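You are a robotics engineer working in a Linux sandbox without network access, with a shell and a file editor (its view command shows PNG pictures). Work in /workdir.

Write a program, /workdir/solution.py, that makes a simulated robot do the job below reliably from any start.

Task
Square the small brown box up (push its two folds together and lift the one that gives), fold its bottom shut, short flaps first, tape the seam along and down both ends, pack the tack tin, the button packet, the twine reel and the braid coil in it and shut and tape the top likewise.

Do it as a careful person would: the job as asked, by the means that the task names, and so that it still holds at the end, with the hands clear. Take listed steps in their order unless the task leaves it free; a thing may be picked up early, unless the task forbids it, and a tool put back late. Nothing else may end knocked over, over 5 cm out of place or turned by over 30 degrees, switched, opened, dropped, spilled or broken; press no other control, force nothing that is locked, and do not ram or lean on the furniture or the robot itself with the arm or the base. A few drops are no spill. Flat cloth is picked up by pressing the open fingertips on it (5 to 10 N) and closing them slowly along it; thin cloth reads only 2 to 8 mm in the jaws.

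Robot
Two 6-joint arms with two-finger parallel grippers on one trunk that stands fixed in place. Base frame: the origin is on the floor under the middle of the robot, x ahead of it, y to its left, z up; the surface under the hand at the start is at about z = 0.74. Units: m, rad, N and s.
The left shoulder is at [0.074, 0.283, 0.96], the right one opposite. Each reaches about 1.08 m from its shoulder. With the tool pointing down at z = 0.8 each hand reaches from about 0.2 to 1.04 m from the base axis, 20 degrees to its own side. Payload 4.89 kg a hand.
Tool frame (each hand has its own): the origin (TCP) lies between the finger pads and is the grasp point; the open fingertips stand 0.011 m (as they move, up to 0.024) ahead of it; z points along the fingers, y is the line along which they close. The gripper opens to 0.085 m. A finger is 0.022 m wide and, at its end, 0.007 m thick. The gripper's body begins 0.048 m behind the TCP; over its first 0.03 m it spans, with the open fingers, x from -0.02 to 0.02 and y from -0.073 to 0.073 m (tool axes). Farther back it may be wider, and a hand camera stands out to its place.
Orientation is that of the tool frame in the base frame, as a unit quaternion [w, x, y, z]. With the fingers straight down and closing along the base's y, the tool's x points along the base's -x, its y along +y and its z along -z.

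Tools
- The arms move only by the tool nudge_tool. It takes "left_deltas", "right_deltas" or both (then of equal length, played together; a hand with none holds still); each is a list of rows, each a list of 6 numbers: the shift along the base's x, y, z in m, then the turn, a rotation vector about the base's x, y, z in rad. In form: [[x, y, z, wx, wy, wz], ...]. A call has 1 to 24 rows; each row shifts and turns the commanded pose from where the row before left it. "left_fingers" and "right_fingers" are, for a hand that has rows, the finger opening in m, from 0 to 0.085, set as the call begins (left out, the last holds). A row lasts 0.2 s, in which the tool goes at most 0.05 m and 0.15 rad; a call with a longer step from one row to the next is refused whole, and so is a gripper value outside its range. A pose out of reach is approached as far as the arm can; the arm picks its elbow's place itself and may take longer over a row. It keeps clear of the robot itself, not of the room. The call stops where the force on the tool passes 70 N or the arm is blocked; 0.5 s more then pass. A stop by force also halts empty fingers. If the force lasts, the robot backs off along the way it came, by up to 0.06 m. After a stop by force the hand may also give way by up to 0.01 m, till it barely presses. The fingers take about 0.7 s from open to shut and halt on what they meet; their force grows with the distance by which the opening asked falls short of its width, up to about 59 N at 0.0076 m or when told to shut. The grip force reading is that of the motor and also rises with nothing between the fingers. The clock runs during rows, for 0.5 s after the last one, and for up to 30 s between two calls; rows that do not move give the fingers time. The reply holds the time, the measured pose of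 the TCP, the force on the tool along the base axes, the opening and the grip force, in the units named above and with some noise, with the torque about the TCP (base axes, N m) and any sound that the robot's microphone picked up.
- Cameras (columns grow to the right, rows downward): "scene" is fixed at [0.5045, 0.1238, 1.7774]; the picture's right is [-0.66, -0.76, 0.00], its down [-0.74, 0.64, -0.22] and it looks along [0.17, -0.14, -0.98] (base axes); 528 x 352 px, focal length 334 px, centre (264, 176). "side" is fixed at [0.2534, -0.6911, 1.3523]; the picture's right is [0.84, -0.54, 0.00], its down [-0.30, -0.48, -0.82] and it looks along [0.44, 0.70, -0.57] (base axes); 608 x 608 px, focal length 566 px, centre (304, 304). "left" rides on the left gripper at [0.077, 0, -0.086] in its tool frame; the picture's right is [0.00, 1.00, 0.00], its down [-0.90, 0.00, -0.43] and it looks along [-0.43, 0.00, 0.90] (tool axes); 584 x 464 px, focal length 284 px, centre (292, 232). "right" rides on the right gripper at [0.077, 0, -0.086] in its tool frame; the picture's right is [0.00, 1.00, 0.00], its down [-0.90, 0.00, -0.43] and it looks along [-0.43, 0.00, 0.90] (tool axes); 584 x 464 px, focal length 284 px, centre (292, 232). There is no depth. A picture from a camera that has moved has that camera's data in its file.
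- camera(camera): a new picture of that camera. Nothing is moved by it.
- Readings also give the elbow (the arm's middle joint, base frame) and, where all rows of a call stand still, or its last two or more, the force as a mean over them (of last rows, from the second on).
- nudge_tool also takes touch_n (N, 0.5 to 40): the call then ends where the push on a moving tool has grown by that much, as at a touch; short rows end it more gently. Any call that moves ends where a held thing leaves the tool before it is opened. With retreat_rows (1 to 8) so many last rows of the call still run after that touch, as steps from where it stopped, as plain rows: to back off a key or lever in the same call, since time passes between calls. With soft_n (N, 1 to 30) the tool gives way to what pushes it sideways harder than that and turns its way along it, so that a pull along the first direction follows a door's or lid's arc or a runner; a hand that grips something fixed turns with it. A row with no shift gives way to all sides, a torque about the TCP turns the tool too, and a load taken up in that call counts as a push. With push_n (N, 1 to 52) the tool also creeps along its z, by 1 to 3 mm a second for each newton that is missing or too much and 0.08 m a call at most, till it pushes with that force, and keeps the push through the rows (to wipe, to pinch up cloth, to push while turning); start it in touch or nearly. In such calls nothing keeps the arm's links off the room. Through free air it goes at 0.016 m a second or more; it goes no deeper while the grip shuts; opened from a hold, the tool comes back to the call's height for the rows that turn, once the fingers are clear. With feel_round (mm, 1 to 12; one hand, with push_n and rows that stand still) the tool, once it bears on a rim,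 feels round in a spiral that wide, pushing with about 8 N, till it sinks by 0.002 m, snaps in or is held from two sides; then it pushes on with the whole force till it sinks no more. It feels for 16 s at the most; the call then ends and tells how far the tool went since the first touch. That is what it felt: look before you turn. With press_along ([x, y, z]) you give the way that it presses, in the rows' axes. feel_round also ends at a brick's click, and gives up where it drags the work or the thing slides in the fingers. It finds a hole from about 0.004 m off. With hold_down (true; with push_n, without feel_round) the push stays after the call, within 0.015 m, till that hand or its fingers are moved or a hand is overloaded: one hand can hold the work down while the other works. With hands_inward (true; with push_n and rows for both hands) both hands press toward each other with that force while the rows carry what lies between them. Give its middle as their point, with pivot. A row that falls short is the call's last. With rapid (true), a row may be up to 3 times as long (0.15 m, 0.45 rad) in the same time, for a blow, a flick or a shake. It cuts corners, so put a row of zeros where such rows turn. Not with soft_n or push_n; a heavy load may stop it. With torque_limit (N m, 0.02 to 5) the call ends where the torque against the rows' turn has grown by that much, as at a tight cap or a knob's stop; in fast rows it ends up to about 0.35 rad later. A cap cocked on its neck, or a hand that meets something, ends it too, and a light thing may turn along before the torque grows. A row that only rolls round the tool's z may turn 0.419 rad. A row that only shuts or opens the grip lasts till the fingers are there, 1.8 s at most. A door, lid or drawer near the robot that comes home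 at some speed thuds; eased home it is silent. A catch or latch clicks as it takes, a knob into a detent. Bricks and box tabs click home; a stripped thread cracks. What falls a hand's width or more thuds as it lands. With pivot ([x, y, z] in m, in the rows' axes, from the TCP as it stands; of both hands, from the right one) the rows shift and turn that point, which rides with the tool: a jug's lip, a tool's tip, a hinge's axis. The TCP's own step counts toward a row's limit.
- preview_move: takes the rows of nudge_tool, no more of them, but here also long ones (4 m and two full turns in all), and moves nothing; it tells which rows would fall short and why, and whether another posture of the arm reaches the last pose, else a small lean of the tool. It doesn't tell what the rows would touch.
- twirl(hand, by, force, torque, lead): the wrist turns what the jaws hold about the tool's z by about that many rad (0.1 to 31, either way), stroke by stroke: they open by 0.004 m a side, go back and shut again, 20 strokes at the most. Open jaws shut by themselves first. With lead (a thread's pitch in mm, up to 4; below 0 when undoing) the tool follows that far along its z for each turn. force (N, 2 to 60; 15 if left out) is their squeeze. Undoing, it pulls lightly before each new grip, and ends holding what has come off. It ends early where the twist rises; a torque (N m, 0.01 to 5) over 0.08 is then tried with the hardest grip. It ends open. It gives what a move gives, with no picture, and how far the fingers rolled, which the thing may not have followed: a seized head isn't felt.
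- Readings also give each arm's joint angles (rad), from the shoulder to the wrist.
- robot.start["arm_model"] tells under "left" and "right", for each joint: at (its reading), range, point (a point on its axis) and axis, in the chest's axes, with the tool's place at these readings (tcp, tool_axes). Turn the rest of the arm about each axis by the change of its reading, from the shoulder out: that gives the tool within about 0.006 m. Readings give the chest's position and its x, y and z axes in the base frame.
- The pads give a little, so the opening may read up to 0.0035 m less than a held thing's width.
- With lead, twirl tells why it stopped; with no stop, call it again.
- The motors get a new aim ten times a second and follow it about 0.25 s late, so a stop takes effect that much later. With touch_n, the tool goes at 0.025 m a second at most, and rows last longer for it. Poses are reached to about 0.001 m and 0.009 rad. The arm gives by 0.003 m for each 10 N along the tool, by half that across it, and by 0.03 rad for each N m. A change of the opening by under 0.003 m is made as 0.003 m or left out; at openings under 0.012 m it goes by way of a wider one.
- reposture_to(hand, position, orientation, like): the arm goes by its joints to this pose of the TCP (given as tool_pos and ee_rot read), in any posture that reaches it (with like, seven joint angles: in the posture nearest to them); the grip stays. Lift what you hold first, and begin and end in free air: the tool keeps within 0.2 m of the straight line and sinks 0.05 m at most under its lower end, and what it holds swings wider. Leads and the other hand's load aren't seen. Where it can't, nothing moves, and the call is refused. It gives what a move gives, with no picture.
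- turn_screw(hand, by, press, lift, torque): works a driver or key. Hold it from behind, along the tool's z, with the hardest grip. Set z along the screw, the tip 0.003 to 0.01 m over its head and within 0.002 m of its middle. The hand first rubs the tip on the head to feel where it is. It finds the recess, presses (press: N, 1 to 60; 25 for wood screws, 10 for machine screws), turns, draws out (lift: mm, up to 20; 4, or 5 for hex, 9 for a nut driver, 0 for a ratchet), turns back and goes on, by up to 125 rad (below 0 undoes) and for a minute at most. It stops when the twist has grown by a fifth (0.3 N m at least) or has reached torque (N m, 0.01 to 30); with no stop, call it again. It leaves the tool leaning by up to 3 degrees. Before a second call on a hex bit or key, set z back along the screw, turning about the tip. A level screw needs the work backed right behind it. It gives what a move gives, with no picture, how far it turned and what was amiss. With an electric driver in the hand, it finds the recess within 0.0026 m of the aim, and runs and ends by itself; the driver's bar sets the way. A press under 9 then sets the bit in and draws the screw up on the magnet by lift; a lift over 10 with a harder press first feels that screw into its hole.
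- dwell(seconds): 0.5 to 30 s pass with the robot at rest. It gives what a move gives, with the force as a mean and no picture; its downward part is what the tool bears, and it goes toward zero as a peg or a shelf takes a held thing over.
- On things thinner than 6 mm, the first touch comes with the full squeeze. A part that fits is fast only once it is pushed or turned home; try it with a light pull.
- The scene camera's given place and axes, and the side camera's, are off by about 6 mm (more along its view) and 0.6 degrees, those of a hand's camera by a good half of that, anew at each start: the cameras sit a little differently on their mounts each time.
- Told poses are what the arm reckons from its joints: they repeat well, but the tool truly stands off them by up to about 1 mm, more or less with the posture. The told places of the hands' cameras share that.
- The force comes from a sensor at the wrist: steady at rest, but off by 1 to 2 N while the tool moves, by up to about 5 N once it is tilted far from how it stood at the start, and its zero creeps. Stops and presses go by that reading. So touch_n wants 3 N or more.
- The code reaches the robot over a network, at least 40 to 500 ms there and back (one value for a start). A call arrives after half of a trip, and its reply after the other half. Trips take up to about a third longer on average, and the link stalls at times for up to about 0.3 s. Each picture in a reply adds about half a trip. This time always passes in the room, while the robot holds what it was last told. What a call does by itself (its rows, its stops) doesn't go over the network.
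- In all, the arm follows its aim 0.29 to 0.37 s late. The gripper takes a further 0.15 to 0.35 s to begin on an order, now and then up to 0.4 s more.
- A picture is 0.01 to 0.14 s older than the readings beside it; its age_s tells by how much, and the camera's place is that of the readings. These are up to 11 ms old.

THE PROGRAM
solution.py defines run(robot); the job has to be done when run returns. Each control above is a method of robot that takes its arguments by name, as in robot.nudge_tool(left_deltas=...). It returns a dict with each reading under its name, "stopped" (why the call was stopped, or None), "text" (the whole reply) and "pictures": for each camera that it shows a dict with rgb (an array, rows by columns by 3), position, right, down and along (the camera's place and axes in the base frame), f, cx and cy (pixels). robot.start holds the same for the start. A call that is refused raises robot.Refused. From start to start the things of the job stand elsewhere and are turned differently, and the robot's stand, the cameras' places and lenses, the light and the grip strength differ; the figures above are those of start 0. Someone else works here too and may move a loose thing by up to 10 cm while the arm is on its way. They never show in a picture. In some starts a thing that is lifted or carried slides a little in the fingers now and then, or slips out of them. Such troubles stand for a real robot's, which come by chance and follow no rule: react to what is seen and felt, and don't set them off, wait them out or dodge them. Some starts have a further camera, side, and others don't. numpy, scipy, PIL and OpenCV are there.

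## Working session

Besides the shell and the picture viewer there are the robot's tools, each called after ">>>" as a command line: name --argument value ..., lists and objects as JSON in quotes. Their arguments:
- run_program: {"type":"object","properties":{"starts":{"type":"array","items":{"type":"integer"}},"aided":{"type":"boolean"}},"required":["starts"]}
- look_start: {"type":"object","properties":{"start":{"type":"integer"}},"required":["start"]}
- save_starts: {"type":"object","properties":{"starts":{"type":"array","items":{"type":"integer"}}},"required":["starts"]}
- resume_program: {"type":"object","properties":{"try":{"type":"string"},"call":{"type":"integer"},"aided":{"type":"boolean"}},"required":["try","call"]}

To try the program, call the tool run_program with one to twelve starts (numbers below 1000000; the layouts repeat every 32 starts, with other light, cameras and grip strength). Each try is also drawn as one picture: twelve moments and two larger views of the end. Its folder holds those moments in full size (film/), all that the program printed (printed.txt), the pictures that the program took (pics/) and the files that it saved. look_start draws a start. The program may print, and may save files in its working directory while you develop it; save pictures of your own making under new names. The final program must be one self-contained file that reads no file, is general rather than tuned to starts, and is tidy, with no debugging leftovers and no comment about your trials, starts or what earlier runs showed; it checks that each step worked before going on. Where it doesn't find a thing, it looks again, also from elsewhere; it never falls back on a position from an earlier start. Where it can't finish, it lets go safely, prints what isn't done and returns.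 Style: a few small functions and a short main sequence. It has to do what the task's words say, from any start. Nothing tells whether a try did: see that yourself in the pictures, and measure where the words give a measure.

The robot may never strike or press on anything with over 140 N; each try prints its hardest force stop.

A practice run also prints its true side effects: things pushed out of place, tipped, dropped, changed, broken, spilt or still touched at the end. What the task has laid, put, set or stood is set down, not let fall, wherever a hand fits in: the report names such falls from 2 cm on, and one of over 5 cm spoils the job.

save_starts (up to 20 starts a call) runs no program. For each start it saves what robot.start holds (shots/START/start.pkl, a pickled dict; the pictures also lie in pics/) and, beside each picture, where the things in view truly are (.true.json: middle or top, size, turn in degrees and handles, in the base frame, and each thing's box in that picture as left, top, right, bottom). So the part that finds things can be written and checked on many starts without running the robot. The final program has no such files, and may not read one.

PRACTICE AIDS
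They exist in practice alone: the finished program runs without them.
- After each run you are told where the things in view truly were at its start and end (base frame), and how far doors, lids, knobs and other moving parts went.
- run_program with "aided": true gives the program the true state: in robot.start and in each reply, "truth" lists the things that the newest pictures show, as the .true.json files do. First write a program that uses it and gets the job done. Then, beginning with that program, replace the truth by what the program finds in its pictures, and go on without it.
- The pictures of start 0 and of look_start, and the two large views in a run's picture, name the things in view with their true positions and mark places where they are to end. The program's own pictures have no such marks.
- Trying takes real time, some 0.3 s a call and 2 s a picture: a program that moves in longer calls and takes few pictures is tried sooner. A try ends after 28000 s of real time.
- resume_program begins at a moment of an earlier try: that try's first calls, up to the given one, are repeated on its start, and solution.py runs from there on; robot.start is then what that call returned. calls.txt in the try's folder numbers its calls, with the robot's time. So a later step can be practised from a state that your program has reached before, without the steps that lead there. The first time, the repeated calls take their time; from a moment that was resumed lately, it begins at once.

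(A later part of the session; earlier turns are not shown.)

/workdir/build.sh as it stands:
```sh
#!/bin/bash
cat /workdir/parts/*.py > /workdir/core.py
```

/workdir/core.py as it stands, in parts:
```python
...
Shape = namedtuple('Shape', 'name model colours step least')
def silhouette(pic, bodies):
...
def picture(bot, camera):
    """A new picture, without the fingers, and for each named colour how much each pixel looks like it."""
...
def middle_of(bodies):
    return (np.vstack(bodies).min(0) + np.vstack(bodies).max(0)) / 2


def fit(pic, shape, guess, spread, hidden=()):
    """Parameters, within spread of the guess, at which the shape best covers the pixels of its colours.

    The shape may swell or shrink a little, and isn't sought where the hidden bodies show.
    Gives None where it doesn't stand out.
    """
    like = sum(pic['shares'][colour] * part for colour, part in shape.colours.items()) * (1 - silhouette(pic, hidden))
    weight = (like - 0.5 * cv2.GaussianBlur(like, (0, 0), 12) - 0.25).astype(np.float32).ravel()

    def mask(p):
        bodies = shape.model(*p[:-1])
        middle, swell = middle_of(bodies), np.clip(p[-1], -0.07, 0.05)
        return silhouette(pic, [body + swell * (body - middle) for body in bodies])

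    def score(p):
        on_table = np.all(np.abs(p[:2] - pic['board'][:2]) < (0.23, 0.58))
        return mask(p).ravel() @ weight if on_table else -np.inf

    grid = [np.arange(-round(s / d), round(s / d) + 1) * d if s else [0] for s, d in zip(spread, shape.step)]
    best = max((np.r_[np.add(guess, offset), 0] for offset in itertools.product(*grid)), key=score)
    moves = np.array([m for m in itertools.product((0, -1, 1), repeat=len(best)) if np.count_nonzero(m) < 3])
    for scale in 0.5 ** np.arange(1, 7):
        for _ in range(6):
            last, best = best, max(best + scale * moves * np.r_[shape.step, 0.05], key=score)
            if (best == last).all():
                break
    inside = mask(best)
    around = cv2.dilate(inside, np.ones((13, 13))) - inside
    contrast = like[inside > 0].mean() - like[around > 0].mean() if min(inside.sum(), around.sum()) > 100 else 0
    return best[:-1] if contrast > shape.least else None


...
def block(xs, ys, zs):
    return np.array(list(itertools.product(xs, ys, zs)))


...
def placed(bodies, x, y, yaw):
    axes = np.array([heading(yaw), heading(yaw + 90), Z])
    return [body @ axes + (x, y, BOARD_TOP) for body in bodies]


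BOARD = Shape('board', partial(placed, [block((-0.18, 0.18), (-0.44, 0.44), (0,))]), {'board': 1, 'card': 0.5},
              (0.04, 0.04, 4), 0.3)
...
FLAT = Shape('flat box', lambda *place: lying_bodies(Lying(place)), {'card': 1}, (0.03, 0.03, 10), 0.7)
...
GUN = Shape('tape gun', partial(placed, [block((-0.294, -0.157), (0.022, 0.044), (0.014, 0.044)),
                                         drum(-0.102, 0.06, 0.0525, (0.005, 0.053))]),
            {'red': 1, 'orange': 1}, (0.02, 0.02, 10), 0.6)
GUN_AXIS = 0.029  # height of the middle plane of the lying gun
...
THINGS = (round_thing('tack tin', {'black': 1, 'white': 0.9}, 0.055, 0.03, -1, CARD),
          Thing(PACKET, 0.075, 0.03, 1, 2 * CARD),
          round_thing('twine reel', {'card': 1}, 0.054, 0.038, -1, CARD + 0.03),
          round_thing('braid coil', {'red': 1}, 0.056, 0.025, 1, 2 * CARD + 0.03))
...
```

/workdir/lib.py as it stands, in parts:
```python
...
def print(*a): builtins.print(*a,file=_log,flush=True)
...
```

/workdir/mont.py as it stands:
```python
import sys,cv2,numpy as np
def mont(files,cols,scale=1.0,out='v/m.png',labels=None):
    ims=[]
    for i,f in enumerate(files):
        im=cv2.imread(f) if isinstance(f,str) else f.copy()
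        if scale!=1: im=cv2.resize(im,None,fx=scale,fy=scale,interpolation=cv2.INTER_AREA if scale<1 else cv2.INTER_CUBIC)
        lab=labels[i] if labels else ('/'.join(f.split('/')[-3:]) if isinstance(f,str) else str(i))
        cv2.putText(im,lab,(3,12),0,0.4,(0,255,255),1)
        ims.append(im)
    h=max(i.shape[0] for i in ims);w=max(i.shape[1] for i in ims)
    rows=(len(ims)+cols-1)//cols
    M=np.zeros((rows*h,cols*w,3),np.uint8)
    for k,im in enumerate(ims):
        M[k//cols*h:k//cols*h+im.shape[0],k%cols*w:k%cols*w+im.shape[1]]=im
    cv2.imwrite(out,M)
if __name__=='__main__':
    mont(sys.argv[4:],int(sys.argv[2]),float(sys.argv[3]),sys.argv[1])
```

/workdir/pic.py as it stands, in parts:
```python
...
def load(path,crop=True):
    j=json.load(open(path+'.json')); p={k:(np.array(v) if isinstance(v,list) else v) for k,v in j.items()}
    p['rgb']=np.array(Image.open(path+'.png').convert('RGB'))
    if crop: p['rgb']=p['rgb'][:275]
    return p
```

>>> run_program --starts '[5,16,6]' --aided true

```text
start 5: the program ran to its end; ended at 377 s after 138 calls; force stops 0; side effects: none; picture: runs/037_start5/film.png
truly, at the start (base frame, m): small brown box middle [0.725, -0.21, 0.748], turned -90.0 degrees; tack tin middle [0.617, 0.068, 0.761], turned 115.0 degrees; small brown box inside top [0.683, -0.21, 0.819], turned -90.0 degrees; button packet middle [0.72, 0.11, 0.761], turned -90.0 degrees; twine reel middle [0.845, 0.021, 0.765], turned 82.0 degrees; braid coil middle [0.867, 0.107, 0.758], turned -62.0 degrees; small brown box back wall middle [0.725, -0.35, 0.757], turned to 178.0 degrees (shut 90.0, open 0.0); small brown box back bottom flap middle [0.641, -0.35, 0.757], turned to 0.0 degrees (shut 90.0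, open 0.0); small brown box back top flap middle [0.809, -0.35, 0.757], turned to 0.0 degrees (shut 90.0, open 0.0); packing board middle [0.73, -0.28, 0.743], turned -90.0 degrees; red tape gun middle [0.728, -0.605, 0.775], turned 0.0 degrees; small brown box front bottom flap middle [0.641, -0.21, 0.748], turned to 0.0 degrees (shut 90.0, open 0.0); small brown box left wall middle [0.725, -0.18, 0.754], turned to 2.0 degrees (shut 90.0, open 0.0); small brown box left bottom flap middle [0.645, -0.18, 0.754], turned to 0.0 degrees (shut 90.0, open 0.0); small brown box front top flap middle [0.809, -0.21, 0.748], turned to 0.0 degrees (shut 90.0, open 0.0); small brown box left top flap middle [0.805, -0.18, 0.754], turned to 0.0 degrees (shut 90.0, open 0.0)
truly, at the end (base frame, m): small brown box middle [0.598, -0.274, 0.865], turned -36.0 degrees; tack tin middle [0.617, 0.068, 0.761], turned 115.0 degrees; small brown box inside top [0.64, -0.215, 0.907], turned -36.0 degrees; button packet middle [0.72, 0.11, 0.761], turned -90.0 degrees; twine reel middle [0.845, 0.021, 0.765], turned 82.0 degrees; braid coil middle [0.867, 0.107, 0.758], turned -62.0 degrees; small brown box front bottom flap middle [0.615, -0.25, 0.935], turned to 53.2 degrees (shut 90.0, open 0.0); small brown box right bottom flap middle [0.696, -0.255, 0.91], turned to 88.5 degrees (shut 90.0, open 0.0); small brown box left bottom flap middle [0.588, -0.179, 0.91], turned to 88.9 degrees (shut 90.0, open 0.0); small brown box back bottom flap middle [0.669, -0.183, 0.935], turned to 53.2 degrees (shut 90.0, open 0.0); small brown box left wall middle [0.56, -0.157, 0.865], turned to 87.9 degrees (shut 90.0, open 0.0); small brown box front top flap middle [0.598, -0.273, 0.781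], turned to 0.9 degrees (shut 90.0, open 0.0); yellow air stapler magazine slide middle [0.615, 0.618, 0.762], slid to 0.0 (shut 0.0, open 0.11); small brown box back wall middle [0.686, -0.16, 0.865], turned to 92.1 degrees (shut 90.0, open 0.0); yellow air stapler hose coupler middle [0.506, 0.682, 0.762], turned -82.0 degrees; small brown box left top flap middle [0.56, -0.157, 0.785], turned to -0.0 degrees (shut 90.0, open 0.0)
truly, parts that move: small brown box back wall turns from 90 (shut) to 0 (open) degrees: 178 at the start, 45 to 178 on the way, 92.1 at the end; small brown box back bottom flap turns from 90 (shut) to 0 (open) degrees: 0 at the start, -1.8 to 90.3 on the way, 53.2 at the end; small brown box back top flap turns from 90 (shut) to 0 (open) degrees: 0 at the start, 0 to 1.2 on the way, 1.2 at the end; small brown box front bottom flap turns from 90 (shut) to 0 (open) degrees: 0 at the start, 0 to 90.3 on the way, 53.2 at the end; small brown box left wall turns from 90 (shut) to 0 (open) degrees: 2 at the start, 2 to 135 on the way, 87.9 at the end; small brown box left bottom flap turns from 90 (shut) to 0 (open) degrees: 0 at the start, 0 to 148 on the way, 88.9 at the end; small brown box front top flap turns from 90 (shut) to 0 (open) degrees: 0 at the start, 0 to 2.6 on the way, 0.9 at the end; small brown box left top flap turns from 90 (shut) to 0 (open) degrees: 0 at the start, 0 to 0 on the way, -0 at the end
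Trouble: the tape gun is no longer where it was seen
Trouble: the tape gun is no longer where it was seen
Trouble: the tape gun is no longer where it was seen
Trouble: the tape gun is no longer where it was seen
Not done: tape the bottom

start 16: the program ran to its end; ended at 392 s after 137 calls; force stops 0; side effects: none; picture: runs/037_start16/film.png
truly, at the start (base frame, m): small brown box middle [0.875, -0.26, 0.748], turned -90.0 degrees; tack tin middle [0.81, 0.057, 0.761], turned -91.0 degrees; small brown box inside top [0.833, -0.26, 0.819], turned -90.0 degrees; button packet middle [0.727, -0.019, 0.761], turned -176.0 degrees; twine reel middle [1.017, -0.029, 0.765], turned 107.0 degrees; braid coil middle [0.942, 0.116, 0.758], turned 122.0 degrees; small brown box back bottom flap middle [0.791, -0.4, 0.757], turned to 0.0 degrees (shut 90.0, open 0.0); small brown box right bottom flap middle [0.795, -0.43, 0.75], turned to -0.0 degrees (shut 90.0, open 0.0); small brown box front bottom flap middle [0.791, -0.26, 0.748], turned to 0.0 degrees (shut 90.0, open 0.0); small brown box back wall middle [0.875, -0.4, 0.757], turned to 178.0 degrees (shut 90.0, open 0.0); small brown box left bottom flap middle [0.795, -0.23, 0.754], turned to 0.0 degrees (shut 90.0, open 0.0); small brown box right wall middle [0.875, -0.43, 0.75], turned to 2.0 degrees (shut 90.0, open 0.0); packing board middle [0.88, -0.33, 0.743], turned -90.0 degrees
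truly, at the end (base frame, m): small brown box middle [0.729, -0.331, 0.865], turned -33.0 degrees; tack tin middle [0.81, 0.057, 0.761], turned -91.0 degrees; small brown box inside top [0.769, -0.271, 0.907], turned -33.0 degrees; button packet middle [0.727, -0.019, 0.761], turned -176.0 degrees; twine reel middle [1.017, -0.029, 0.765], turned 107.0 degrees; braid coil middle [0.942, 0.117, 0.757], turned 122.0 degrees; small brown box front bottom flap middle [0.745, -0.307, 0.935], turned to 53.2 degrees (shut 90.0, open 0.0); small brown box left bottom flap middle [0.715, -0.236, 0.91], turned to 88.1 degrees (shut 90.0, open 0.0); small brown box left wall middle [0.685, -0.216, 0.865], turned to 88.4 degrees (shut 90.0, open 0.0); small brown box back bottom flap middle [0.796, -0.237, 0.935], turned to 53.2 degrees (shut 90.0, open 0.0); small brown box right bottom flap middle [0.826, -0.307, 0.91], turned to 88.1 degrees (shut 90.0, open 0.0); small brown box front top flap middle [0.729, -0.331, 0.781], turned to 0.1 degrees (shut 90.0, open 0.0); small brown box left top flap middle [0.685, -0.216, 0.785], turned to 0.0 degrees (shut 90.0, open 0.0); small brown box right wall middle [0.855, -0.328, 0.865], turned to 88.4 degrees (shut 90.0, open 0.0); small brown box back wall middle [0.811, -0.213, 0.865], turned to 91.6 degrees (shut 90.0, open 0.0); yellow air stapler magazine slide middle [0.764, 0.568, 0.762], slid to 0.0 (shut 0.0, open 0.11)
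truly, parts that move: small brown box back bottom flap turns from 90 (shut) to 0 (open) degrees: 0 at the start, -2.1 to 90.3 on the way, 53.2 at the end; small brown box right bottom flap turns from 90 (shut) to 0 (open) degrees: -0 at the start, -0 to 144.9 on the way, 88.1 at the end; small brown box front bottom flap turns from 90 (shut) to 0 (open) degrees: 0 at the start, 0 to 90.3 on the way, 53.2 at the end; small brown box back wall turns from 90 (shut) to 0 (open) degrees: 178 at the start, 45 to 178 on the way, 91.6 at the end; small brown box left bottom flap turns from 90 (shut) to 0 (open) degrees: 0 at the start, 0 to 144.2 on the way, 88.1 at the end; small brown box right wall turns from 90 (shut) to 0 (open) degrees: 2 at the start, 2 to 135 on the way, 88.4 at the end; yellow air stapler magazine slide slides from 0 (shut) to 110 (open) mm: 0 at the start, 0 to 0 on the way, 0 at the end; small brown box left wall turns from 90 (shut) to 0 (open) degrees: 2 at the start, 2 to 135 on the way, 88.4 at the end
Trouble: the tape gun is no longer where it was seen
Trouble: the tape gun is no longer where it was seen
Trouble: the tape gun is no longer where it was seen
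Trouble: the tape gun is no longer where it was seen
Not done: tape the bottom

start 6: the program ran to its end; ended at 391 s after 141 calls; force stops 0; side effects: none; picture: runs/037_start6/film.png
truly, at the start (base frame, m): tack tin middle [0.803, -0.042, 0.761], turned 58.0 degrees; small brown box inside top [0.786, -0.238, 0.819], turned -106.0 degrees; button packet middle [0.831, 0.069, 0.761], turned -111.0 degrees; twine reel middle [0.957, -0.071, 0.765], turned 126.0 degrees; braid coil middle [0.966, 0.094, 0.758], turned -18.0 degrees; small brown box back bottom flap middle [0.706, -0.36, 0.757], turned to 0.0 degrees (shut 90.0, open 0.0); small brown box right bottom flap middle [0.701, -0.39, 0.75], turned to -0.0 degrees (shut 90.0, open 0.0); small brown box back wall middle [0.787, -0.384, 0.757], turned to 178.0 degrees (shut 90.0, open 0.0); small brown box right wall middle [0.778, -0.413, 0.75], turned to 2.0 degrees (shut 90.0, open 0.0); small brown box front bottom flap middle [0.746, -0.226, 0.748], turned to 0.0 degrees (shut 90.0, open 0.0); small brown box left bottom flap middle [0.758, -0.198, 0.754], turned to 0.0 degrees (shut 90.0, open 0.0); packing board middle [0.833, -0.282, 0.743], turned -90.0 degrees; small brown box left wall middle [0.834, -0.221, 0.754], turned to 2.0 degrees (shut 90.0, open 0.0); small brown box right top flap middle [0.855, -0.435, 0.75], turned to -0.0 degrees (shut 90.0, open 0.0); small brown box back top flap middle [0.867, -0.407, 0.757], turned to 0.0 degrees (shut 90.0, open 0.0)
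truly, at the end (base frame, m): small brown box middle [0.687, -0.268, 0.865], turned -39.0 degrees; tack tin middle [0.803, -0.042, 0.761], turned 58.0 degrees; small brown box inside top [0.732, -0.212, 0.907], turned -39.0 degrees; button packet middle [0.831, 0.07, 0.761], turned -111.0 degrees; twine reel middle [0.957, -0.071, 0.765], turned 126.0 degrees; braid coil middle [0.965, 0.094, 0.758], turned -18.0 degrees; small brown box front bottom flap middle [0.705, -0.246, 0.935], turned to 53.1 degrees (shut 90.0, open 0.0); small brown box left bottom flap middle [0.682, -0.174, 0.91], turned to 88.7 degrees (shut 90.0, open 0.0); small brown box right bottom flap middle [0.787, -0.255, 0.909], turned to 90.0 degrees (shut 90.0, open 0.0); small brown box back bottom flap middle [0.764, -0.183, 0.935], turned to 53.2 degrees (shut 90.0, open 0.0); small brown box left wall middle [0.655, -0.15, 0.865], turned to 87.2 degrees (shut 90.0, open 0.0); small brown box front top flap middle [0.687, -0.268, 0.781], turned to 1.1 degrees (shut 90.0, open 0.0); small brown box right wall middle [0.814, -0.278, 0.865], turned to 87.2 degrees (shut 90.0, open 0.0); yellow air stapler hose coupler middle [0.606, 0.682, 0.762], turned -82.0 degrees; yellow air stapler magazine slide middle [0.715, 0.618, 0.762], slid to 0.0 (shut 0.0, open 0.11)
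truly, parts that move: small brown box back bottom flap turns from 90 (shut) to 0 (open) degrees: 0 at the start, -3.8 to 90.3 on the way, 53.2 at the end; small brown box right bottom flap turns from 90 (shut) to 0 (open) degrees: -0 at the start, -0 to 150.1 on the way, 90 at the end; small brown box back wall turns from 90 (shut) to 0 (open) degrees: 178 at the start, 45 to 178 on the way, 92.8 at the end; small brown box right wall turns from 90 (shut) to 0 (open) degrees: 2 at the start, 2 to 135 on the way, 87.2 at the end; small brown box front bottom flap turns from 90 (shut) to 0 (open) degrees: 0 at the start, 0 to 90.3 on the way, 53.1 at the end; small brown box left bottom flap turns from 90 (shut) to 0 (open) degrees: 0 at the start, 0 to 140.6 on the way, 88.7 at the end; small brown box left wall turns from 90 (shut) to 0 (open) degrees: 2 at the start, 2 to 135 on the way, 87.2 at the end; small brown box right top flap turns from 90 (shut) to 0 (open) degrees: -0 at the start, -0 to -0 on the way, -0 at the end
Trouble: the tape gun is no longer where it was seen
Trouble: the fingers met the tape gun from above
Trouble: the tape gun is no longer where it was seen
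Trouble: the fingers met the tape gun from above
Not done: tape the bottom
```

```bash
cd /workdir; ls runs/037_start5; grep -n "FIT\|!!\|== " runs/037_start5/log.txt runs/037_start6/log.txt runs/037_start16/log.txt | cut -c1-170 | sed 's/runs.037_//'
```

```text
calls.txt
ck_0.pkl
ck_1.pkl
ck_2.pkl
ck_3.pkl
ck_4.pkl
film
film.png
fit01.jpg
fit01.pkl
fit02.jpg
fit02.pkl
fit03.jpg
fit03.pkl
fit04.jpg
fit04.pkl
fit05.jpg
fit05.pkl
fit06.jpg
fit06.pkl
fit07.jpg
fit07.pkl
fit08.jpg
fit08.pkl
fit09.jpg
fit09.pkl
fit10.jpg
fit10.pkl
fit11.jpg
fit11.pkl
fit12.jpg
fit12.pkl
fit13.jpg
fit13.pkl
fit14.jpg
fit14.pkl
fit15.jpg
fit15.pkl
fit16.jpg
fit16.pkl
fit17.jpg
fit17.pkl
fit18.jpg
fit18.pkl
fit19.jpg
fit19.pkl
fit20.jpg
fit20.pkl
fit21.jpg
fit21.pkl
fit22.jpg
fit22.pkl
fit23.jpg
fit23.pkl
log.txt
pics
printed.txt
solution.py
truths.pkl
start5/log.txt:1:== step 0 find the box from call 0
start5/log.txt:4:   FIT1 board [0.724, -0.266, 0.188] q=0.71
start5/log.txt:7:   FIT2 flat box [0.731, -0.207, -0.594] q=0.97
start5/log.txt:10:   FIT3 flat box [0.728, -0.213, -0.438] q=0.96
start5/log.txt:13:   FIT4 flat box [0.726, -0.205, -0.438] q=0.97
start5/log.txt:16:   FIT5 board [0.73, -0.278, -0.375] q=0.72
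start5/log.txt:20:   FIT6 flat box [0.725, -0.214, 0.031] q=0.94
start5/log.txt:22:== step 1 square the box up from call 14
start5/log.txt:31:   FIT7 box [0.768, -0.238, 0.031, 1.2] q=0.96
start5/log.txt:52:   FIT8 box [0.766, -0.253, 0.656, 89.812] q=0.82
start5/log.txt:53:== step 2 stand it bottom up from call 42
start5/log.txt:65:   FIT9 box [0.68, -0.224, 59.688, 0.188] q=0.75 err[6 0]
start5/log.txt:66:== step 3 fold the bottom shut from call 53
start5/log.txt:76:   FIT10 box [0.671, -0.221, 59.219, -2.062] q=0.82 err[1 1]
start5/log.txt:86:   FIT11 box [0.671, -0.221, 59.375, -2.25] q=0.83 err[1 1]
start5/log.txt:96:   FIT12 box [0.667, -0.227, 59.375, 49.188] q=0.89 err[2 2]
start5/log.txt:97:== step 4 tape the bottom from call 80
start5/log.txt:103:   FIT13 tape gun [0.869, -0.657, -0.688] q=0.84
start5/log.txt:107:   FIT14 tape gun [0.899, -0.659, -1.0] q=0.58 NONE
start5/log.txt:108:!! Trouble: the tape gun is no longer where it was seen
start5/log.txt:116:   FIT15 box [0.662, -0.224, 59.062, 50.5] q=0.90 err[1 1]
start5/log.txt:122:   FIT16 tape gun [0.87, -0.657, -0.688] q=0.84
start5/log.txt:126:   FIT17 tape gun [0.898, -0.659, -0.688] q=0.55 NONE
start5/log.txt:127:!! Trouble: the tape gun is no longer where it was seen
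start5/log.txt:135:   FIT18 box [0.657, -0.222, 56.719, 59.312] q=0.91 err[4 1]
start5/log.txt:141:   FIT19 tape gun [0.871, -0.657, -0.688] q=0.84
start5/log.txt:145:   FIT20 tape gun [0.896, -0.662, -1.625] q=0.56
start5/log.txt:146:!! Trouble: the tape gun is no longer where it was seen
start5/log.txt:154:   FIT21 box [0.649, -0.219, 53.906, 55.0] q=0.90 err[3 0]
start5/log.txt:160:   FIT22 tape gun [0.871, -0.658, -0.688] q=0.84
start5/log.txt:164:   FIT23 tape gun [0.897, -0.661, -1.312] q=0.56
start5/log.txt:165:!! Trouble: the tape gun is no longer where it was seen
start5/log.txt:166:!! Not done: tape the bottom
start6/log.txt:1:== step 0 find the box from call 0
start6/log.txt:4:   FIT1 board [0.844, -0.278, 0.625] q=0.73
start6/log.txt:7:   FIT2 flat box [0.832, -0.245, -16.094] q=0.85
start6/log.txt:10:   FIT3 flat box [0.831, -0.251, -16.406] q=0.91
start6/log.txt:13:   FIT4 flat box [0.828, -0.244, -16.25] q=0.91
start6/log.txt:16:   FIT5 board [0.834, -0.278, 0.312] q=0.71
start6/log.txt:20:   FIT6 flat box [0.828, -0.248, -16.641] q=0.94
start6/log.txt:22:== step 1 square the box up from call 14
start6/log.txt:30:   FIT7 box [0.807, -0.245, -16.484, 1.2] q=0.90
start6/log.txt:51:   FIT8 box [0.802, -0.257, -15.703, 89.812] q=0.90
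start6/log.txt:52:== step 2 stand it bottom up from call 41
start6/log.txt:64:   FIT9 box [0.775, -0.221, 61.562, 10.312] q=0.51 err[20  2]
start6/log.txt:65:== step 3 fold the bottom shut from call 52
start6/log.txt:75:   FIT10 box [0.771, -0.221, 60.312, 8.438] q=0.69 err[8 7]
start6/log.txt:85:   FIT11 box [0.768, -0.223, 61.25, -3.562] q=0.86 err[4 3]
start6/log.txt:95:   FIT12 box [0.768, -0.222, 61.25, 49.75] q=0.90 err[4 4]
start6/log.txt:96:== step 4 tape the bottom from call 79
start6/log.txt:102:   FIT13 tape gun [0.979, -0.655, 0.312] q=0.84
start6/log.txt:106:   FIT14 tape gun [1.006, -0.655, 0.312] q=0.53 NONE
start6/log.txt:107:!! Trouble: the tape gun is no longer where it was seen
start6/log.txt:115:   FIT15 box [0.761, -0.218, 60.156, 50.5] q=0.91 err[4 3]
start6/log.txt:121:   FIT16 tape gun [0.979, -0.655, 0.312] q=0.83
start6/log.txt:125:   FIT17 tape gun [0.985, -0.668, -2.812] q=0.66
start6/log.txt:128:!! Trouble: the fingers met the tape gun from above
start6/log.txt:136:   FIT18 box [0.753, -0.216, 57.344, 66.25] q=0.90 err[5 2]
start6/log.txt:142:   FIT19 tape gun [0.979, -0.656, 0.156] q=0.84
start6/log.txt:146:   FIT20 tape gun [1.006, -0.656, 0.156] q=0.54 NONE
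start6/log.txt:147:!! Trouble: the tape gun is no longer where it was seen
start6/log.txt:155:   FIT21 box [0.749, -0.213, 55.0, 63.812] q=0.89 err[8 2]
start6/log.txt:161:   FIT22 tape gun [0.98, -0.656, 0.156] q=0.84
start6/log.txt:165:   FIT23 tape gun [0.987, -0.666, -2.031] q=0.64
start6/log.txt:168:!! Trouble: the fingers met the tape gun from above
start6/log.txt:169:!! Not done: tape the bottom
start16/log.txt:1:== step 0 find the box from call 0
start16/log.txt:4:   FIT1 board [0.868, -0.332, 0.25] q=0.74
start16/log.txt:7:   FIT2 flat box [0.878, -0.261, -0.219] q=0.94
start16/log.txt:10:   FIT3 flat box [0.875, -0.263, -0.219] q=0.95
start16/log.txt:13:   FIT4 flat box [0.877, -0.257, -0.375] q=0.93
start16/log.txt:16:   FIT5 board [0.879, -0.332, -0.25] q=0.73
start16/log.txt:20:   FIT6 flat box [0.881, -0.268, 0.328] q=0.77
start16/log.txt:22:== step 1 square the box up from call 14
start16/log.txt:30:   FIT7 box [0.833, -0.292, -0.297, 1.2] q=0.96
start16/log.txt:51:   FIT8 box [0.831, -0.312, 0.172, 91.875] q=0.93
start16/log.txt:52:== step 2 stand it bottom up from call 41
start16/log.txt:64:   FIT9 box [0.807, -0.278, 60.312, 4.312] q=0.71 err[11 -1]
start16/log.txt:65:== step 3 fold the bottom shut from call 52
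start16/log.txt:75:   FIT10 box [0.796, -0.275, 59.688, -2.25] q=0.82 err[0 1]
start16/log.txt:85:   FIT11 box [0.796, -0.275, 60.156, -2.25] q=0.83 err[1 1]
start16/log.txt:95:   FIT12 box [0.792, -0.282, 59.688, 50.125] q=0.88 err[2 1]
start16/log.txt:96:== step 4 tape the bottom from call 79
start16/log.txt:102:   FIT13 tape gun [1.02, -0.707, -0.562] q=0.84
start16/log.txt:106:   FIT14 tape gun [1.047, -0.71, -0.562] q=0.56 NONE
start16/log.txt:107:!! Trouble: the tape gun is no longer where it was seen
start16/log.txt:115:   FIT15 box [0.786, -0.28, 57.812, 51.812] q=0.89 err[2 0]
start16/log.txt:121:   FIT16 tape gun [1.021, -0.708, -0.562] q=0.85
start16/log.txt:125:   FIT17 tape gun [1.048, -0.71, -0.875] q=0.56 NONE
start16/log.txt:126:!! Trouble: the tape gun is no longer where it was seen
start16/log.txt:134:   FIT18 box [0.782, -0.279, 57.031, 52.562] q=0.89 err[ 2 -1]
start16/log.txt:140:   FIT19 tape gun [1.02, -0.707, -0.562] q=0.85
start16/log.txt:144:   FIT20 tape gun [1.046, -0.712, -1.188] q=0.57
start16/log.txt:145:!! Trouble: the tape gun is no longer where it was seen
start16/log.txt:153:   FIT21 box [0.776, -0.275, 56.875, 53.312] q=0.89 err[2 0]
start16/log.txt:159:   FIT22 tape gun [1.02, -0.707, -0.406] q=0.85
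start16/log.txt:163:   FIT23 tape gun [1.046, -0.712, -1.188] q=0.56
start16/log.txt:164:!! Trouble: the tape gun is no longer where it was seen
start16/log.txt:165:!! Not done: tape the bottom
```

```bash
cd /workdir; python3 mont.py v/a.png 3 0.9 runs/037_start5/fit13.jpg runs/037_start5/fit14.jpg runs/037_start6/fit17.jpg runs/037_start6/fit09.jpg runs/037_start6/fit10.jpg runs/037_start16/fit09.jpg runs/037_start16/fit06.jpg runs/037_start5/fit09.jpg runs/037_start5/fit12.jpg; sed -n 97,125p runs/037_start5/log.txt | cut -c1-220
```

```text
== step 4 tape the bottom from call 80
81 t225 hold_down:707 |l [.605 -.193 1.002] F[0 -1 -2] w85.2 g0
82 t227 hold_down:708 |l [.606 -.193 .94] F[2 -2 8] fb=71 kb=69
83 t230 hold_down:709 |l [.606 -.193 .928] F[3 -2 16] fb=90 kb=90
84 t232 take_gun:733 |r [.563 -.561 1.106] F[0 0 0]
85 cam
   FIT13 tape gun [0.869, -0.657, -0.688] q=0.84
86 t238 take_gun:734 |r [.621 -.623 .878] F[0 0 -1] w60.0 g0
87 t239 take_gun:734 |r [.621 -.623 .879] F[0 0 -1]
88 cam
   FIT14 tape gun [0.899, -0.659, -1.0] q=0.58 NONE
!! Trouble: the tape gun is no longer where it was seen
89 t241 back_off:977 |l [.584 -.18 .979] F[1 -1 -2] STOP stopped in row 5 (left hand): the held thing left the tool; the commanded pose is now the measured one in[.661 -.225 .907]/60/0 fb=53 kb=53
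90 t244 back_off:977 |l [.567 -.171 1.036] F[1 -1 -2]
91 t248 back_off:978 |l [.52 .441 1.109] F[0 0 0]
92 t251 back_off:977 |r [.56 -.606 1.036] F[-1 -1 -1]
93 t257 back_off:978 |r [.519 -.44 1.11] F[0 -2 -1]
94 t259 persist:988 |r [.537 -.269 1.184] F[0 0 -1]
95 cam
   FIT15 box [0.662, -0.224, 59.062, 50.5] q=0.90 err[1 1]
96 t264 hold_down:707 |l [.605 -.189 1.] F[0 -1 -2] w85.2 g0
97 t266 hold_down:708 |l [.606 -.188 .938] F[1 -1 8] kb=70 fb=75
98 t269 hold_down:709 |l [.606 -.189 .928] F[2 -2 16] kb=90 fb=90
99 t272 take_gun:733 |r [.566 -.56 1.106] F[0 -1 0]
100 cam
   FIT16 tape gun [0.87, -0.657, -0.688] q=0.84
101 t278 take_gun:734 |r [.622 -.623 .878] F[0 0 -1] w60.0 g0
102 t279 take_gun:734 |r [.622 -.623 .878] F[0 0 -2]
103 cam
```

View /workdir/v/a.png

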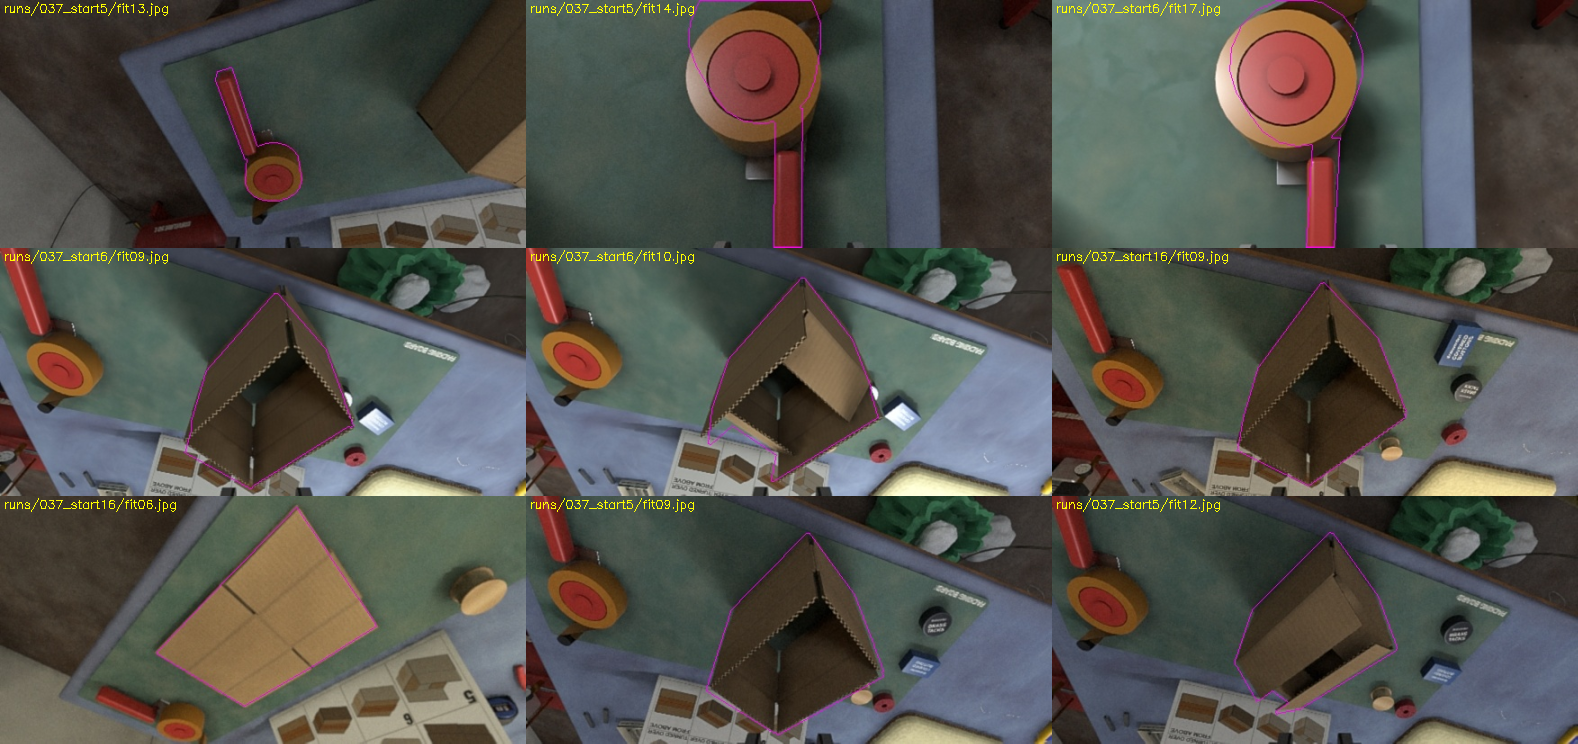

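```bash
cd /workdir; cat pic.py; cat > cls.py <<'E'
import sys,pickle,numpy as np,cv2
import core
from core import *
COL={'board':(0,160,0),'table':(200,150,150),'floor':(60,60,90),'yellow':(0,255,255),'card':(60,130,200),'red':(0,0,255),'orange':(0,120,255),'blue':(255,0,0),'white':(255,255,255),'black':(0,0,0)}
class R:
    def __init__(s,pic): s.pic=pic
    def camera(s,camera): return {'pictures':{camera:s.pic}}
class B: pass
def reload(path):
    pic,name,guess,spread,hidden,p,t,box=pickle.load(open(path,'rb'))
    b=B(); b.robot=R(pic); b.board=pic['board']
    return picture(b,'scene'),name,guess,spread,hidden,p,t,box
if __name__=='__main__':
    out=[]
    for f in sys.argv[1:]:
        pic=reload(f)[0]
        c=sum(pic['shares'][k][...,None]*np.float32(v) for k,v in COL.items())
        out.append(np.hstack([pic['rgb'][:,:,::-1],c.astype(np.uint8)]))
    cv2.imwrite('v/a.png',np.vstack(out))
E
python3 cls.py runs/037_start5/fit14.pkl runs/037_start6/fit09.pkl runs/037_start16/fit09.pkl runs/037_start16/fit06.pkl
```

```text
import json,numpy as np
from PIL import Image
def load(path,crop=True):
    j=json.load(open(path+'.json')); p={k:(np.array(v) if isinstance(v,list) else v) for k,v in j.items()}
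    p['rgb']=np.array(Image.open(path+'.png').convert('RGB'))
    if crop: p['rgb']=p['rgb'][:275]
    return p
```

View /workdir/v/a.png

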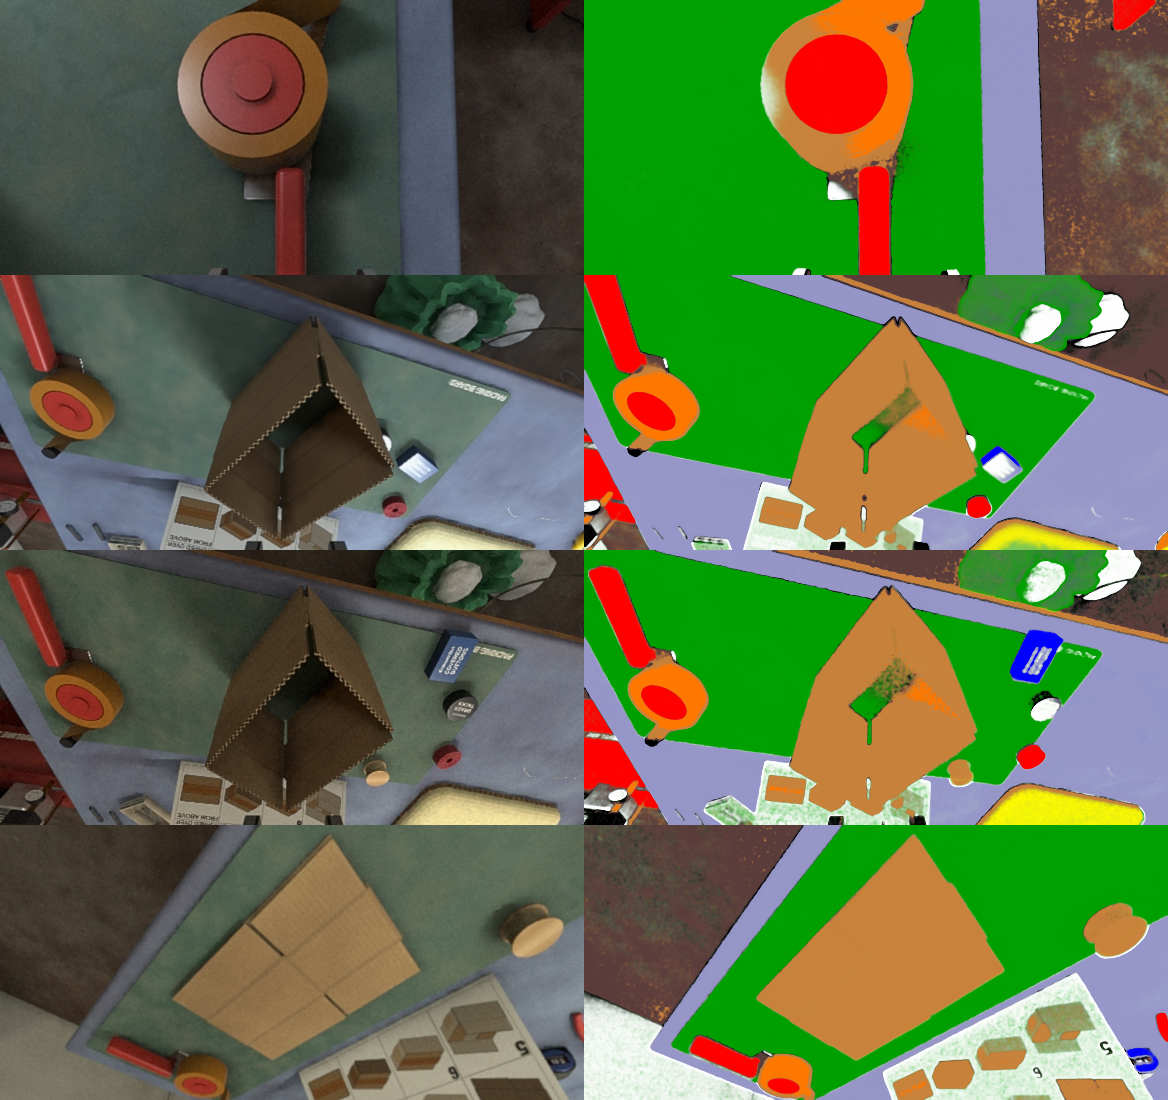

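```bash
cd /workdir; cat > bench.py <<'E'
"""re-fit saved pictures: python3 bench.py name glob..."""
import sys,glob,time,pickle,numpy as np,cv2,core,cls
from core import *
np.set_printoptions(precision=3,suppress=True,linewidth=200)
def boxshape(box):
    bodies, free = (standing_bodies, 'long') if isinstance(box, Box) else (lying_bodies, 'angle')
    flat = free == 'angle' and box.angle < 10
    return Shape('box', lambda x,y,yaw,a: bodies(box._replace(place=np.array([x,y,yaw]),**{free:a})), {'card': 1}, (0.03, 0.03, 10, 0 if flat else 12), 0.62)
if __name__=='__main__':
  for f in sys.argv[1:]:
    pic,name,guess,spread,hidden,p,t,box=cls.reload(f)
    if name!='box' or not isinstance(box,Box): continue
    sh=boxshape(box)._replace(least=-1); tr=np.array([*t['top'][:2],t['yaw']+90])
    t0=time.time(); a=fit(pic,sh,guess,spread); t1=time.time()-t0
    b=fit(pic,sh,np.r_[tr,guess[3]],np.zeros(4))
    e=lambda q:np.round(np.r_[(q[:2]-tr[:2])*1000,q[2]-tr[2],q[3]],1)
    print(f[5:],e(p),e(a),e(b),'%.1fs'%t1)
E
python3 bench.py runs/037*/fit09.pkl runs/037*/fit1[0-2].pkl; grep -n "^5[0-3] \|^4[0-9] " runs/037_start6/log.txt | cut -c1-200
```

```text
037_start16/fit09.pkl [11.2 -1.1  0.3  4.3] [11.2 -1.1  0.3  4.3] [15.  -1.9  1.2  6.9] 0.5s
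037_start5/fit09.pkl [ 6.  -0.4 -0.3  0.2] [ 6.  -0.4 -0.3  0.2] [ 6.6  0.5 -0.6  1.9] 1.1s
037_start6/fit09.pkl [20.3  2.4  1.6 10.3] [20.3  2.4  1.6 10.3] [13.1  1.9  0.2  3.6] 0.6s
037_start16/fit10.pkl [-0.1  0.7 -0.3 -2.2] [-0.1  0.7 -0.3 -2.2] [ 0.   0.5  0.  -2.2] 0.7s
037_start16/fit11.pkl [ 1.4  0.7  0.2 -2.2] [ 1.4  0.7  0.2 -2.2] [ 0.9  0.9  0.  -2.4] 0.9s
037_start16/fit12.pkl [ 2.2  1.1 -0.3 50.1] [ 2.2  1.1 -0.3 50.1] [ 1.9  1.4 -0.5 49.9] 0.7s
037_start5/fit10.pkl [ 0.6  0.9 -0.8 -2.1] [ 0.6  0.9 -0.8 -2.1] [ 0.9  0.9 -0.9 -1.9] 0.7s
037_start5/fit11.pkl [ 0.6  0.9 -0.6 -2.2] [ 0.6  0.9 -0.6 -2.2] [ 0.5  0.9 -1.2 -2.1] 0.6s
037_start5/fit12.pkl [ 1.9  1.8 -0.6 49.2] [ 1.9  1.8 -0.6 49.2] [ 1.4  1.9 -0.6 49.2] 0.8s
037_start6/fit10.pkl [7.6 6.9 0.3 8.4] [7.6 6.9 0.3 8.4] [ 0.   5.2  0.6 -2.6] 0.6s
037_start6/fit11.pkl [ 3.8  3.   0.2 -3.6] [ 3.8  3.   0.2 -3.6] [ 3.7  3.3 -0.2 -3.2] 0.6s
037_start6/fit12.pkl [ 3.8  4.  -0.8 49.8] [ 3.8  4.  -0.8 49.8] [ 3.7  3.8 -0.3 49.4] 0.5s
49:40 t104 square_up:528 |r [.665 -.29 1.151] F[0 1 1]
50:41 cam
53:42 t109 stand_up:554 |r [.661 -.217 .903] F[1 4 -3] w45.1 g0
54:43 t112 stand_up:555 |r [.718 -.233 .892] F[0 4 -3]
55:44 t115 stand_up:557 |r [.746 -.24 .925] F[1 4 -4] w3.6 g47 in[.77 -.249 .846]/-16/0
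56:45 t118 stand_up:561 |r [.798 -.262 1.01] F[0 1 -1] in[.758 -.251 .938]/-16/0
57:46 t120 stand_up:563 |r [.831 -.276 .964] F[0 0 0] in[.761 -.257 .922]/-16/0
58:47 t125 stand_up:564 |r [.797 -.166 .967] F[0 0 0] in[.755 -.225 .925]/60/0 lw=87
59:48 t126 stand_up:566 |r [.797 -.166 .949] F[0 0 1] in[.755 -.225 .908]/60/0
60:49 t129 stand_up:567 |r [.797 -.166 .949] F[0 -1 2] w30.0 g0
61:50 t130 stand_up:568 |r [.797 -.166 1.003] F[0 0 0]
62:51 t134 stand_up:569 |r [.632 -.263 1.196] F[0 1 0]
63:52 cam
66:53 t140 bend:657 |l [.654 -.158 1.017] F[0 0 0] w24.0 g0 |r [.888 -.281 1.016] F[0 0 0] w24.0 g0
```

```bash
cd /workdir; python3 - <<'E'
import re
p='parts/2_vision.py'; s=open(p).read()
s=s.replace("""    weight = (like - 0.5 * cv2.GaussianBlur(like, (0, 0), 12) - 0.25).astype(np.float32).ravel()

    def mask(p):
        bodies = shape.model(*p[:-1])
        middle, swell = middle_of(bodies), np.clip(p[-1], -0.07, 0.05)
""","""    trust = 1 - 0.7 * silhouette(pic, placed([BEHIND_BOARD], *pic['board']))
    weight = (trust * (like - 0.5 * cv2.GaussianBlur(like, (0, 0), 12) - 0.25)).astype(np.float32).ravel()
    give = 0.005 / np.ptp(np.vstack(shape.model(*guess)), axis=0).max()

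    def mask(p):
        bodies = shape.model(*p[:-1])
        middle, swell = middle_of(bodies), np.clip(p[-1], -1, 0.7) * give
""")
s=s.replace("np.r_[shape.step, 0.05]","np.r_[shape.step, 0.7]")
s=s.replace("""BOARD = Shape(""","""BEHIND_BOARD = block((0.2, 0.6), (-0.4, 0.4), (0,))  # the leaflet there shows brown boxes
BOARD = Shape(""")
open(p,'w').write(s)
p='parts/4_shut.py'; s=open(p).read()
s=s.replace("{'red': 1, 'orange': 1}","{'red': 1, 'orange': 1, 'card': 0.8}")
open(p,'w').write(s)
E
./build.sh; python3 bench.py runs/037*/fit09.pkl runs/037*/fit1[0-2].pkl  runs/037*/fit1[58].pkl
cat > bench2.py <<'E'
import sys,cls,core,numpy as np
from core import *
np.set_printoptions(precision=3,suppress=True,linewidth=200)
SH={s.name:s for s in [GUN,FLAT,BOARD]+[t.shape for t in THINGS]}
for f in sys.argv[1:]:
    pic,name,guess,spread,hidden,p,t,box=cls.reload(f)
    if name not in SH: continue
    a=fit(pic,SH[name],guess,spread,hidden)
    print(f[5:],name,p,a,t and t.get('centre'))
E
python3 bench2.py runs/037*/fit1[3467].pkl runs/037*/fit0[1-6].pkl
```

```text
037_start16/fit09.pkl [11.2 -1.1  0.3  4.3] [ 8.4 -1.1 -0.2  1.9] [13.1 -1.4  0.9  5.6] 0.6s
037_start5/fit09.pkl [ 6.  -0.4 -0.3  0.2] [ 8.8  0.1 -0.3  4.1] [11.2  0.   0.5  6.2] 0.8s
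037_start6/fit09.pkl [20.3  2.4  1.6 10.3] [13.8  1.9  0.   4.7] [14.1  1.4  1.4  2.6] 0.8s
037_start16/fit10.pkl [-0.1  0.7 -0.3 -2.2] [ 2.8 -0.3  0.2  0.4] [1.4 0.5 0.  0. ] 0.8s
037_start16/fit11.pkl [ 1.4  0.7  0.2 -2.2] [ 2.8  0.7 -0.2  0. ] [ 2.3  0.5  0.3 -0.6] 0.5s
037_start16/fit12.pkl [ 2.2  1.1 -0.3 50.1] [ 3.1  1.1 -0.3 54.1] [ 2.8  0.9 -0.2 54.2] 0.7s
037_start5/fit10.pkl [ 0.6  0.9 -0.8 -2.1] [ 4.4  1.8 -0.5  2.4] [ 3.7  1.4 -0.9  2.2] 0.5s
037_start5/fit11.pkl [ 0.6  0.9 -0.6 -2.2] [ 4.4  0.9 -0.8  2.8] [ 3.7  1.9 -0.8  2.6] 0.6s
037_start5/fit12.pkl [ 1.9  1.8 -0.6 49.2] [ 4.7  1.8 -0.2 62.7] [ 5.2  1.4  0.6 72.6] 0.8s
037_start6/fit10.pkl [7.6 6.9 0.3 8.4] [ 1.1  4.6  1.6 -3.4] [ 0.5  4.7  0.8 -2.8] 0.5s
037_start6/fit11.pkl [ 3.8  3.   0.2 -3.6] [ 5.7  4.  -0.7  0.6] [ 4.2  3.8 -0.3 -2.1] 0.4s
037_start6/fit12.pkl [ 3.8  4.  -0.8 49.8] [ 5.2  4.  -0.3 54.1] [ 4.2  3.8 -0.9 52.2] 0.5s
037_start16/fit15.pkl [ 1.6 -0.  -0.2 51.8] [ 2.6 -0.   0.1 57.8] [ 2.3  0.  -0.2 56.1] 0.8s
037_start16/fit18.pkl [ 1.9 -0.6 -1.  52.6] [ 1.9 -0.1 -0.5 56.9] [ 1.9  0.  -0.6 57.1] 0.7s
037_start5/fit15.pkl [ 1.2  1.1 -0.9 50.5] [ 4.  -0.3 -1.2 67.2] [ 4.2  0.5 -0.3 67. ] 0.8s
037_start5/fit18.pkl [ 3.6  1.4 -1.3 59.3] [ 4.5  1.9 -0.5 63.1] [ 4.7  1.9 -0.5 63.1] 0.9s
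037_start6/fit15.pkl [ 3.8  3.2  0.2 50.5] [ 4.7  2.7  0.2 56.5] [ 5.6  2.8  0.5 58.6] 0.8s
037_start6/fit18.pkl [ 5.3  2.1  0.3 66.2] [ 5.3  2.5  0.  58.4] [ 5.6  2.3 -0.2 58.8] 1.0s
037_start16/fit13.pkl tape gun [ 1.02  -0.707 -0.562] [ 1.021 -0.703  0.375] [0.878, -0.655, 0.775]
037_start16/fit14.pkl tape gun [ 1.047 -0.71  -0.562] [ 1.018 -0.712 -1.5  ] [0.878, -0.655, 0.775]
037_start16/fit16.pkl tape gun [ 1.021 -0.708 -0.562] [ 1.021 -0.707 -0.562] [0.878, -0.655, 0.775]
037_start16/fit17.pkl tape gun [ 1.048 -0.71  -0.875] [ 1.018 -0.712 -1.656] [0.878, -0.655, 0.775]
037_start5/fit13.pkl tape gun [ 0.869 -0.657 -0.688] [ 0.871 -0.655 -0.375] [0.728, -0.605, 0.775]
037_start5/fit14.pkl tape gun [ 0.899 -0.659 -1.   ] [ 0.868 -0.657 -0.688] [0.728, -0.605, 0.775]
037_start5/fit16.pkl tape gun [ 0.87  -0.657 -0.688] [ 0.872 -0.657 -0.688] [0.728, -0.605, 0.775]
037_start5/fit17.pkl tape gun [ 0.898 -0.659 -0.688] [ 0.868 -0.66  -1.625] [0.728, -0.605, 0.775]
037_start6/fit13.pkl tape gun [ 0.979 -0.655  0.312] [ 0.979 -0.653  0.312] [0.833, -0.606, 0.775]
037_start6/fit14.pkl tape gun [ 1.006 -0.655  0.312] [ 0.978 -0.658 -0.625] [0.833, -0.606, 0.775]
037_start6/fit16.pkl tape gun [ 0.979 -0.655  0.312] [ 0.98  -0.654  0.312] [0.833, -0.606, 0.775]
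037_start6/fit17.pkl tape gun [ 0.985 -0.668 -2.812] [ 0.978 -0.656  0.   ] [0.833, -0.606, 0.775]
037_start16/fit01.pkl board [ 0.868 -0.332  0.25 ] [ 0.869 -0.331 -0.062] None
037_start16/fit02.pkl flat box [ 0.878 -0.261 -0.219] [ 0.879 -0.261 -0.219] None
037_start16/fit03.pkl flat box [ 0.875 -0.263 -0.219] [ 0.875 -0.263 -0.219] None
037_start16/fit04.pkl flat box [ 0.877 -0.257 -0.375] [ 0.877 -0.257 -0.375] None
037_start16/fit05.pkl board [ 0.879 -0.332 -0.25 ] [ 0.879 -0.332 -0.25 ] None
037_start16/fit06.pkl flat box [ 0.881 -0.268  0.328] [ 0.88  -0.267  0.172] None
037_start5/fit01.pkl board [ 0.724 -0.266  0.188] [ 0.725 -0.273  0.062] None
037_start5/fit02.pkl flat box [ 0.731 -0.207 -0.594] [ 0.73  -0.207 -0.281] None
037_start5/fit03.pkl flat box [ 0.728 -0.213 -0.438] [ 0.728 -0.213 -0.438] None
037_start5/fit04.pkl flat box [ 0.726 -0.205 -0.438] [ 0.726 -0.205 -0.438] None
037_start5/fit05.pkl board [ 0.73  -0.278 -0.375] [ 0.732 -0.282 -0.312] None
037_start5/fit06.pkl flat box [ 0.725 -0.214  0.031] [ 0.725 -0.214 -0.125] None
037_start6/fit01.pkl board [ 0.844 -0.278  0.625] [ 0.845 -0.278  0.688] None
037_start6/fit02.pkl flat box [  0.832  -0.245 -16.094] [  0.832  -0.245 -16.094] None
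037_start6/fit03.pkl flat box [  0.831  -0.251 -16.406] [  0.832  -0.25  -16.406] None
037_start6/fit04.pkl flat box [  0.828  -0.244 -16.25 ] [  0.827  -0.243 -16.094] None
037_start6/fit05.pkl board [ 0.834 -0.278  0.312] [ 0.834 -0.278  0.312] None
037_start6/fit06.pkl flat box [  0.828  -0.248 -16.641] [  0.828  -0.249 -16.328] None
```

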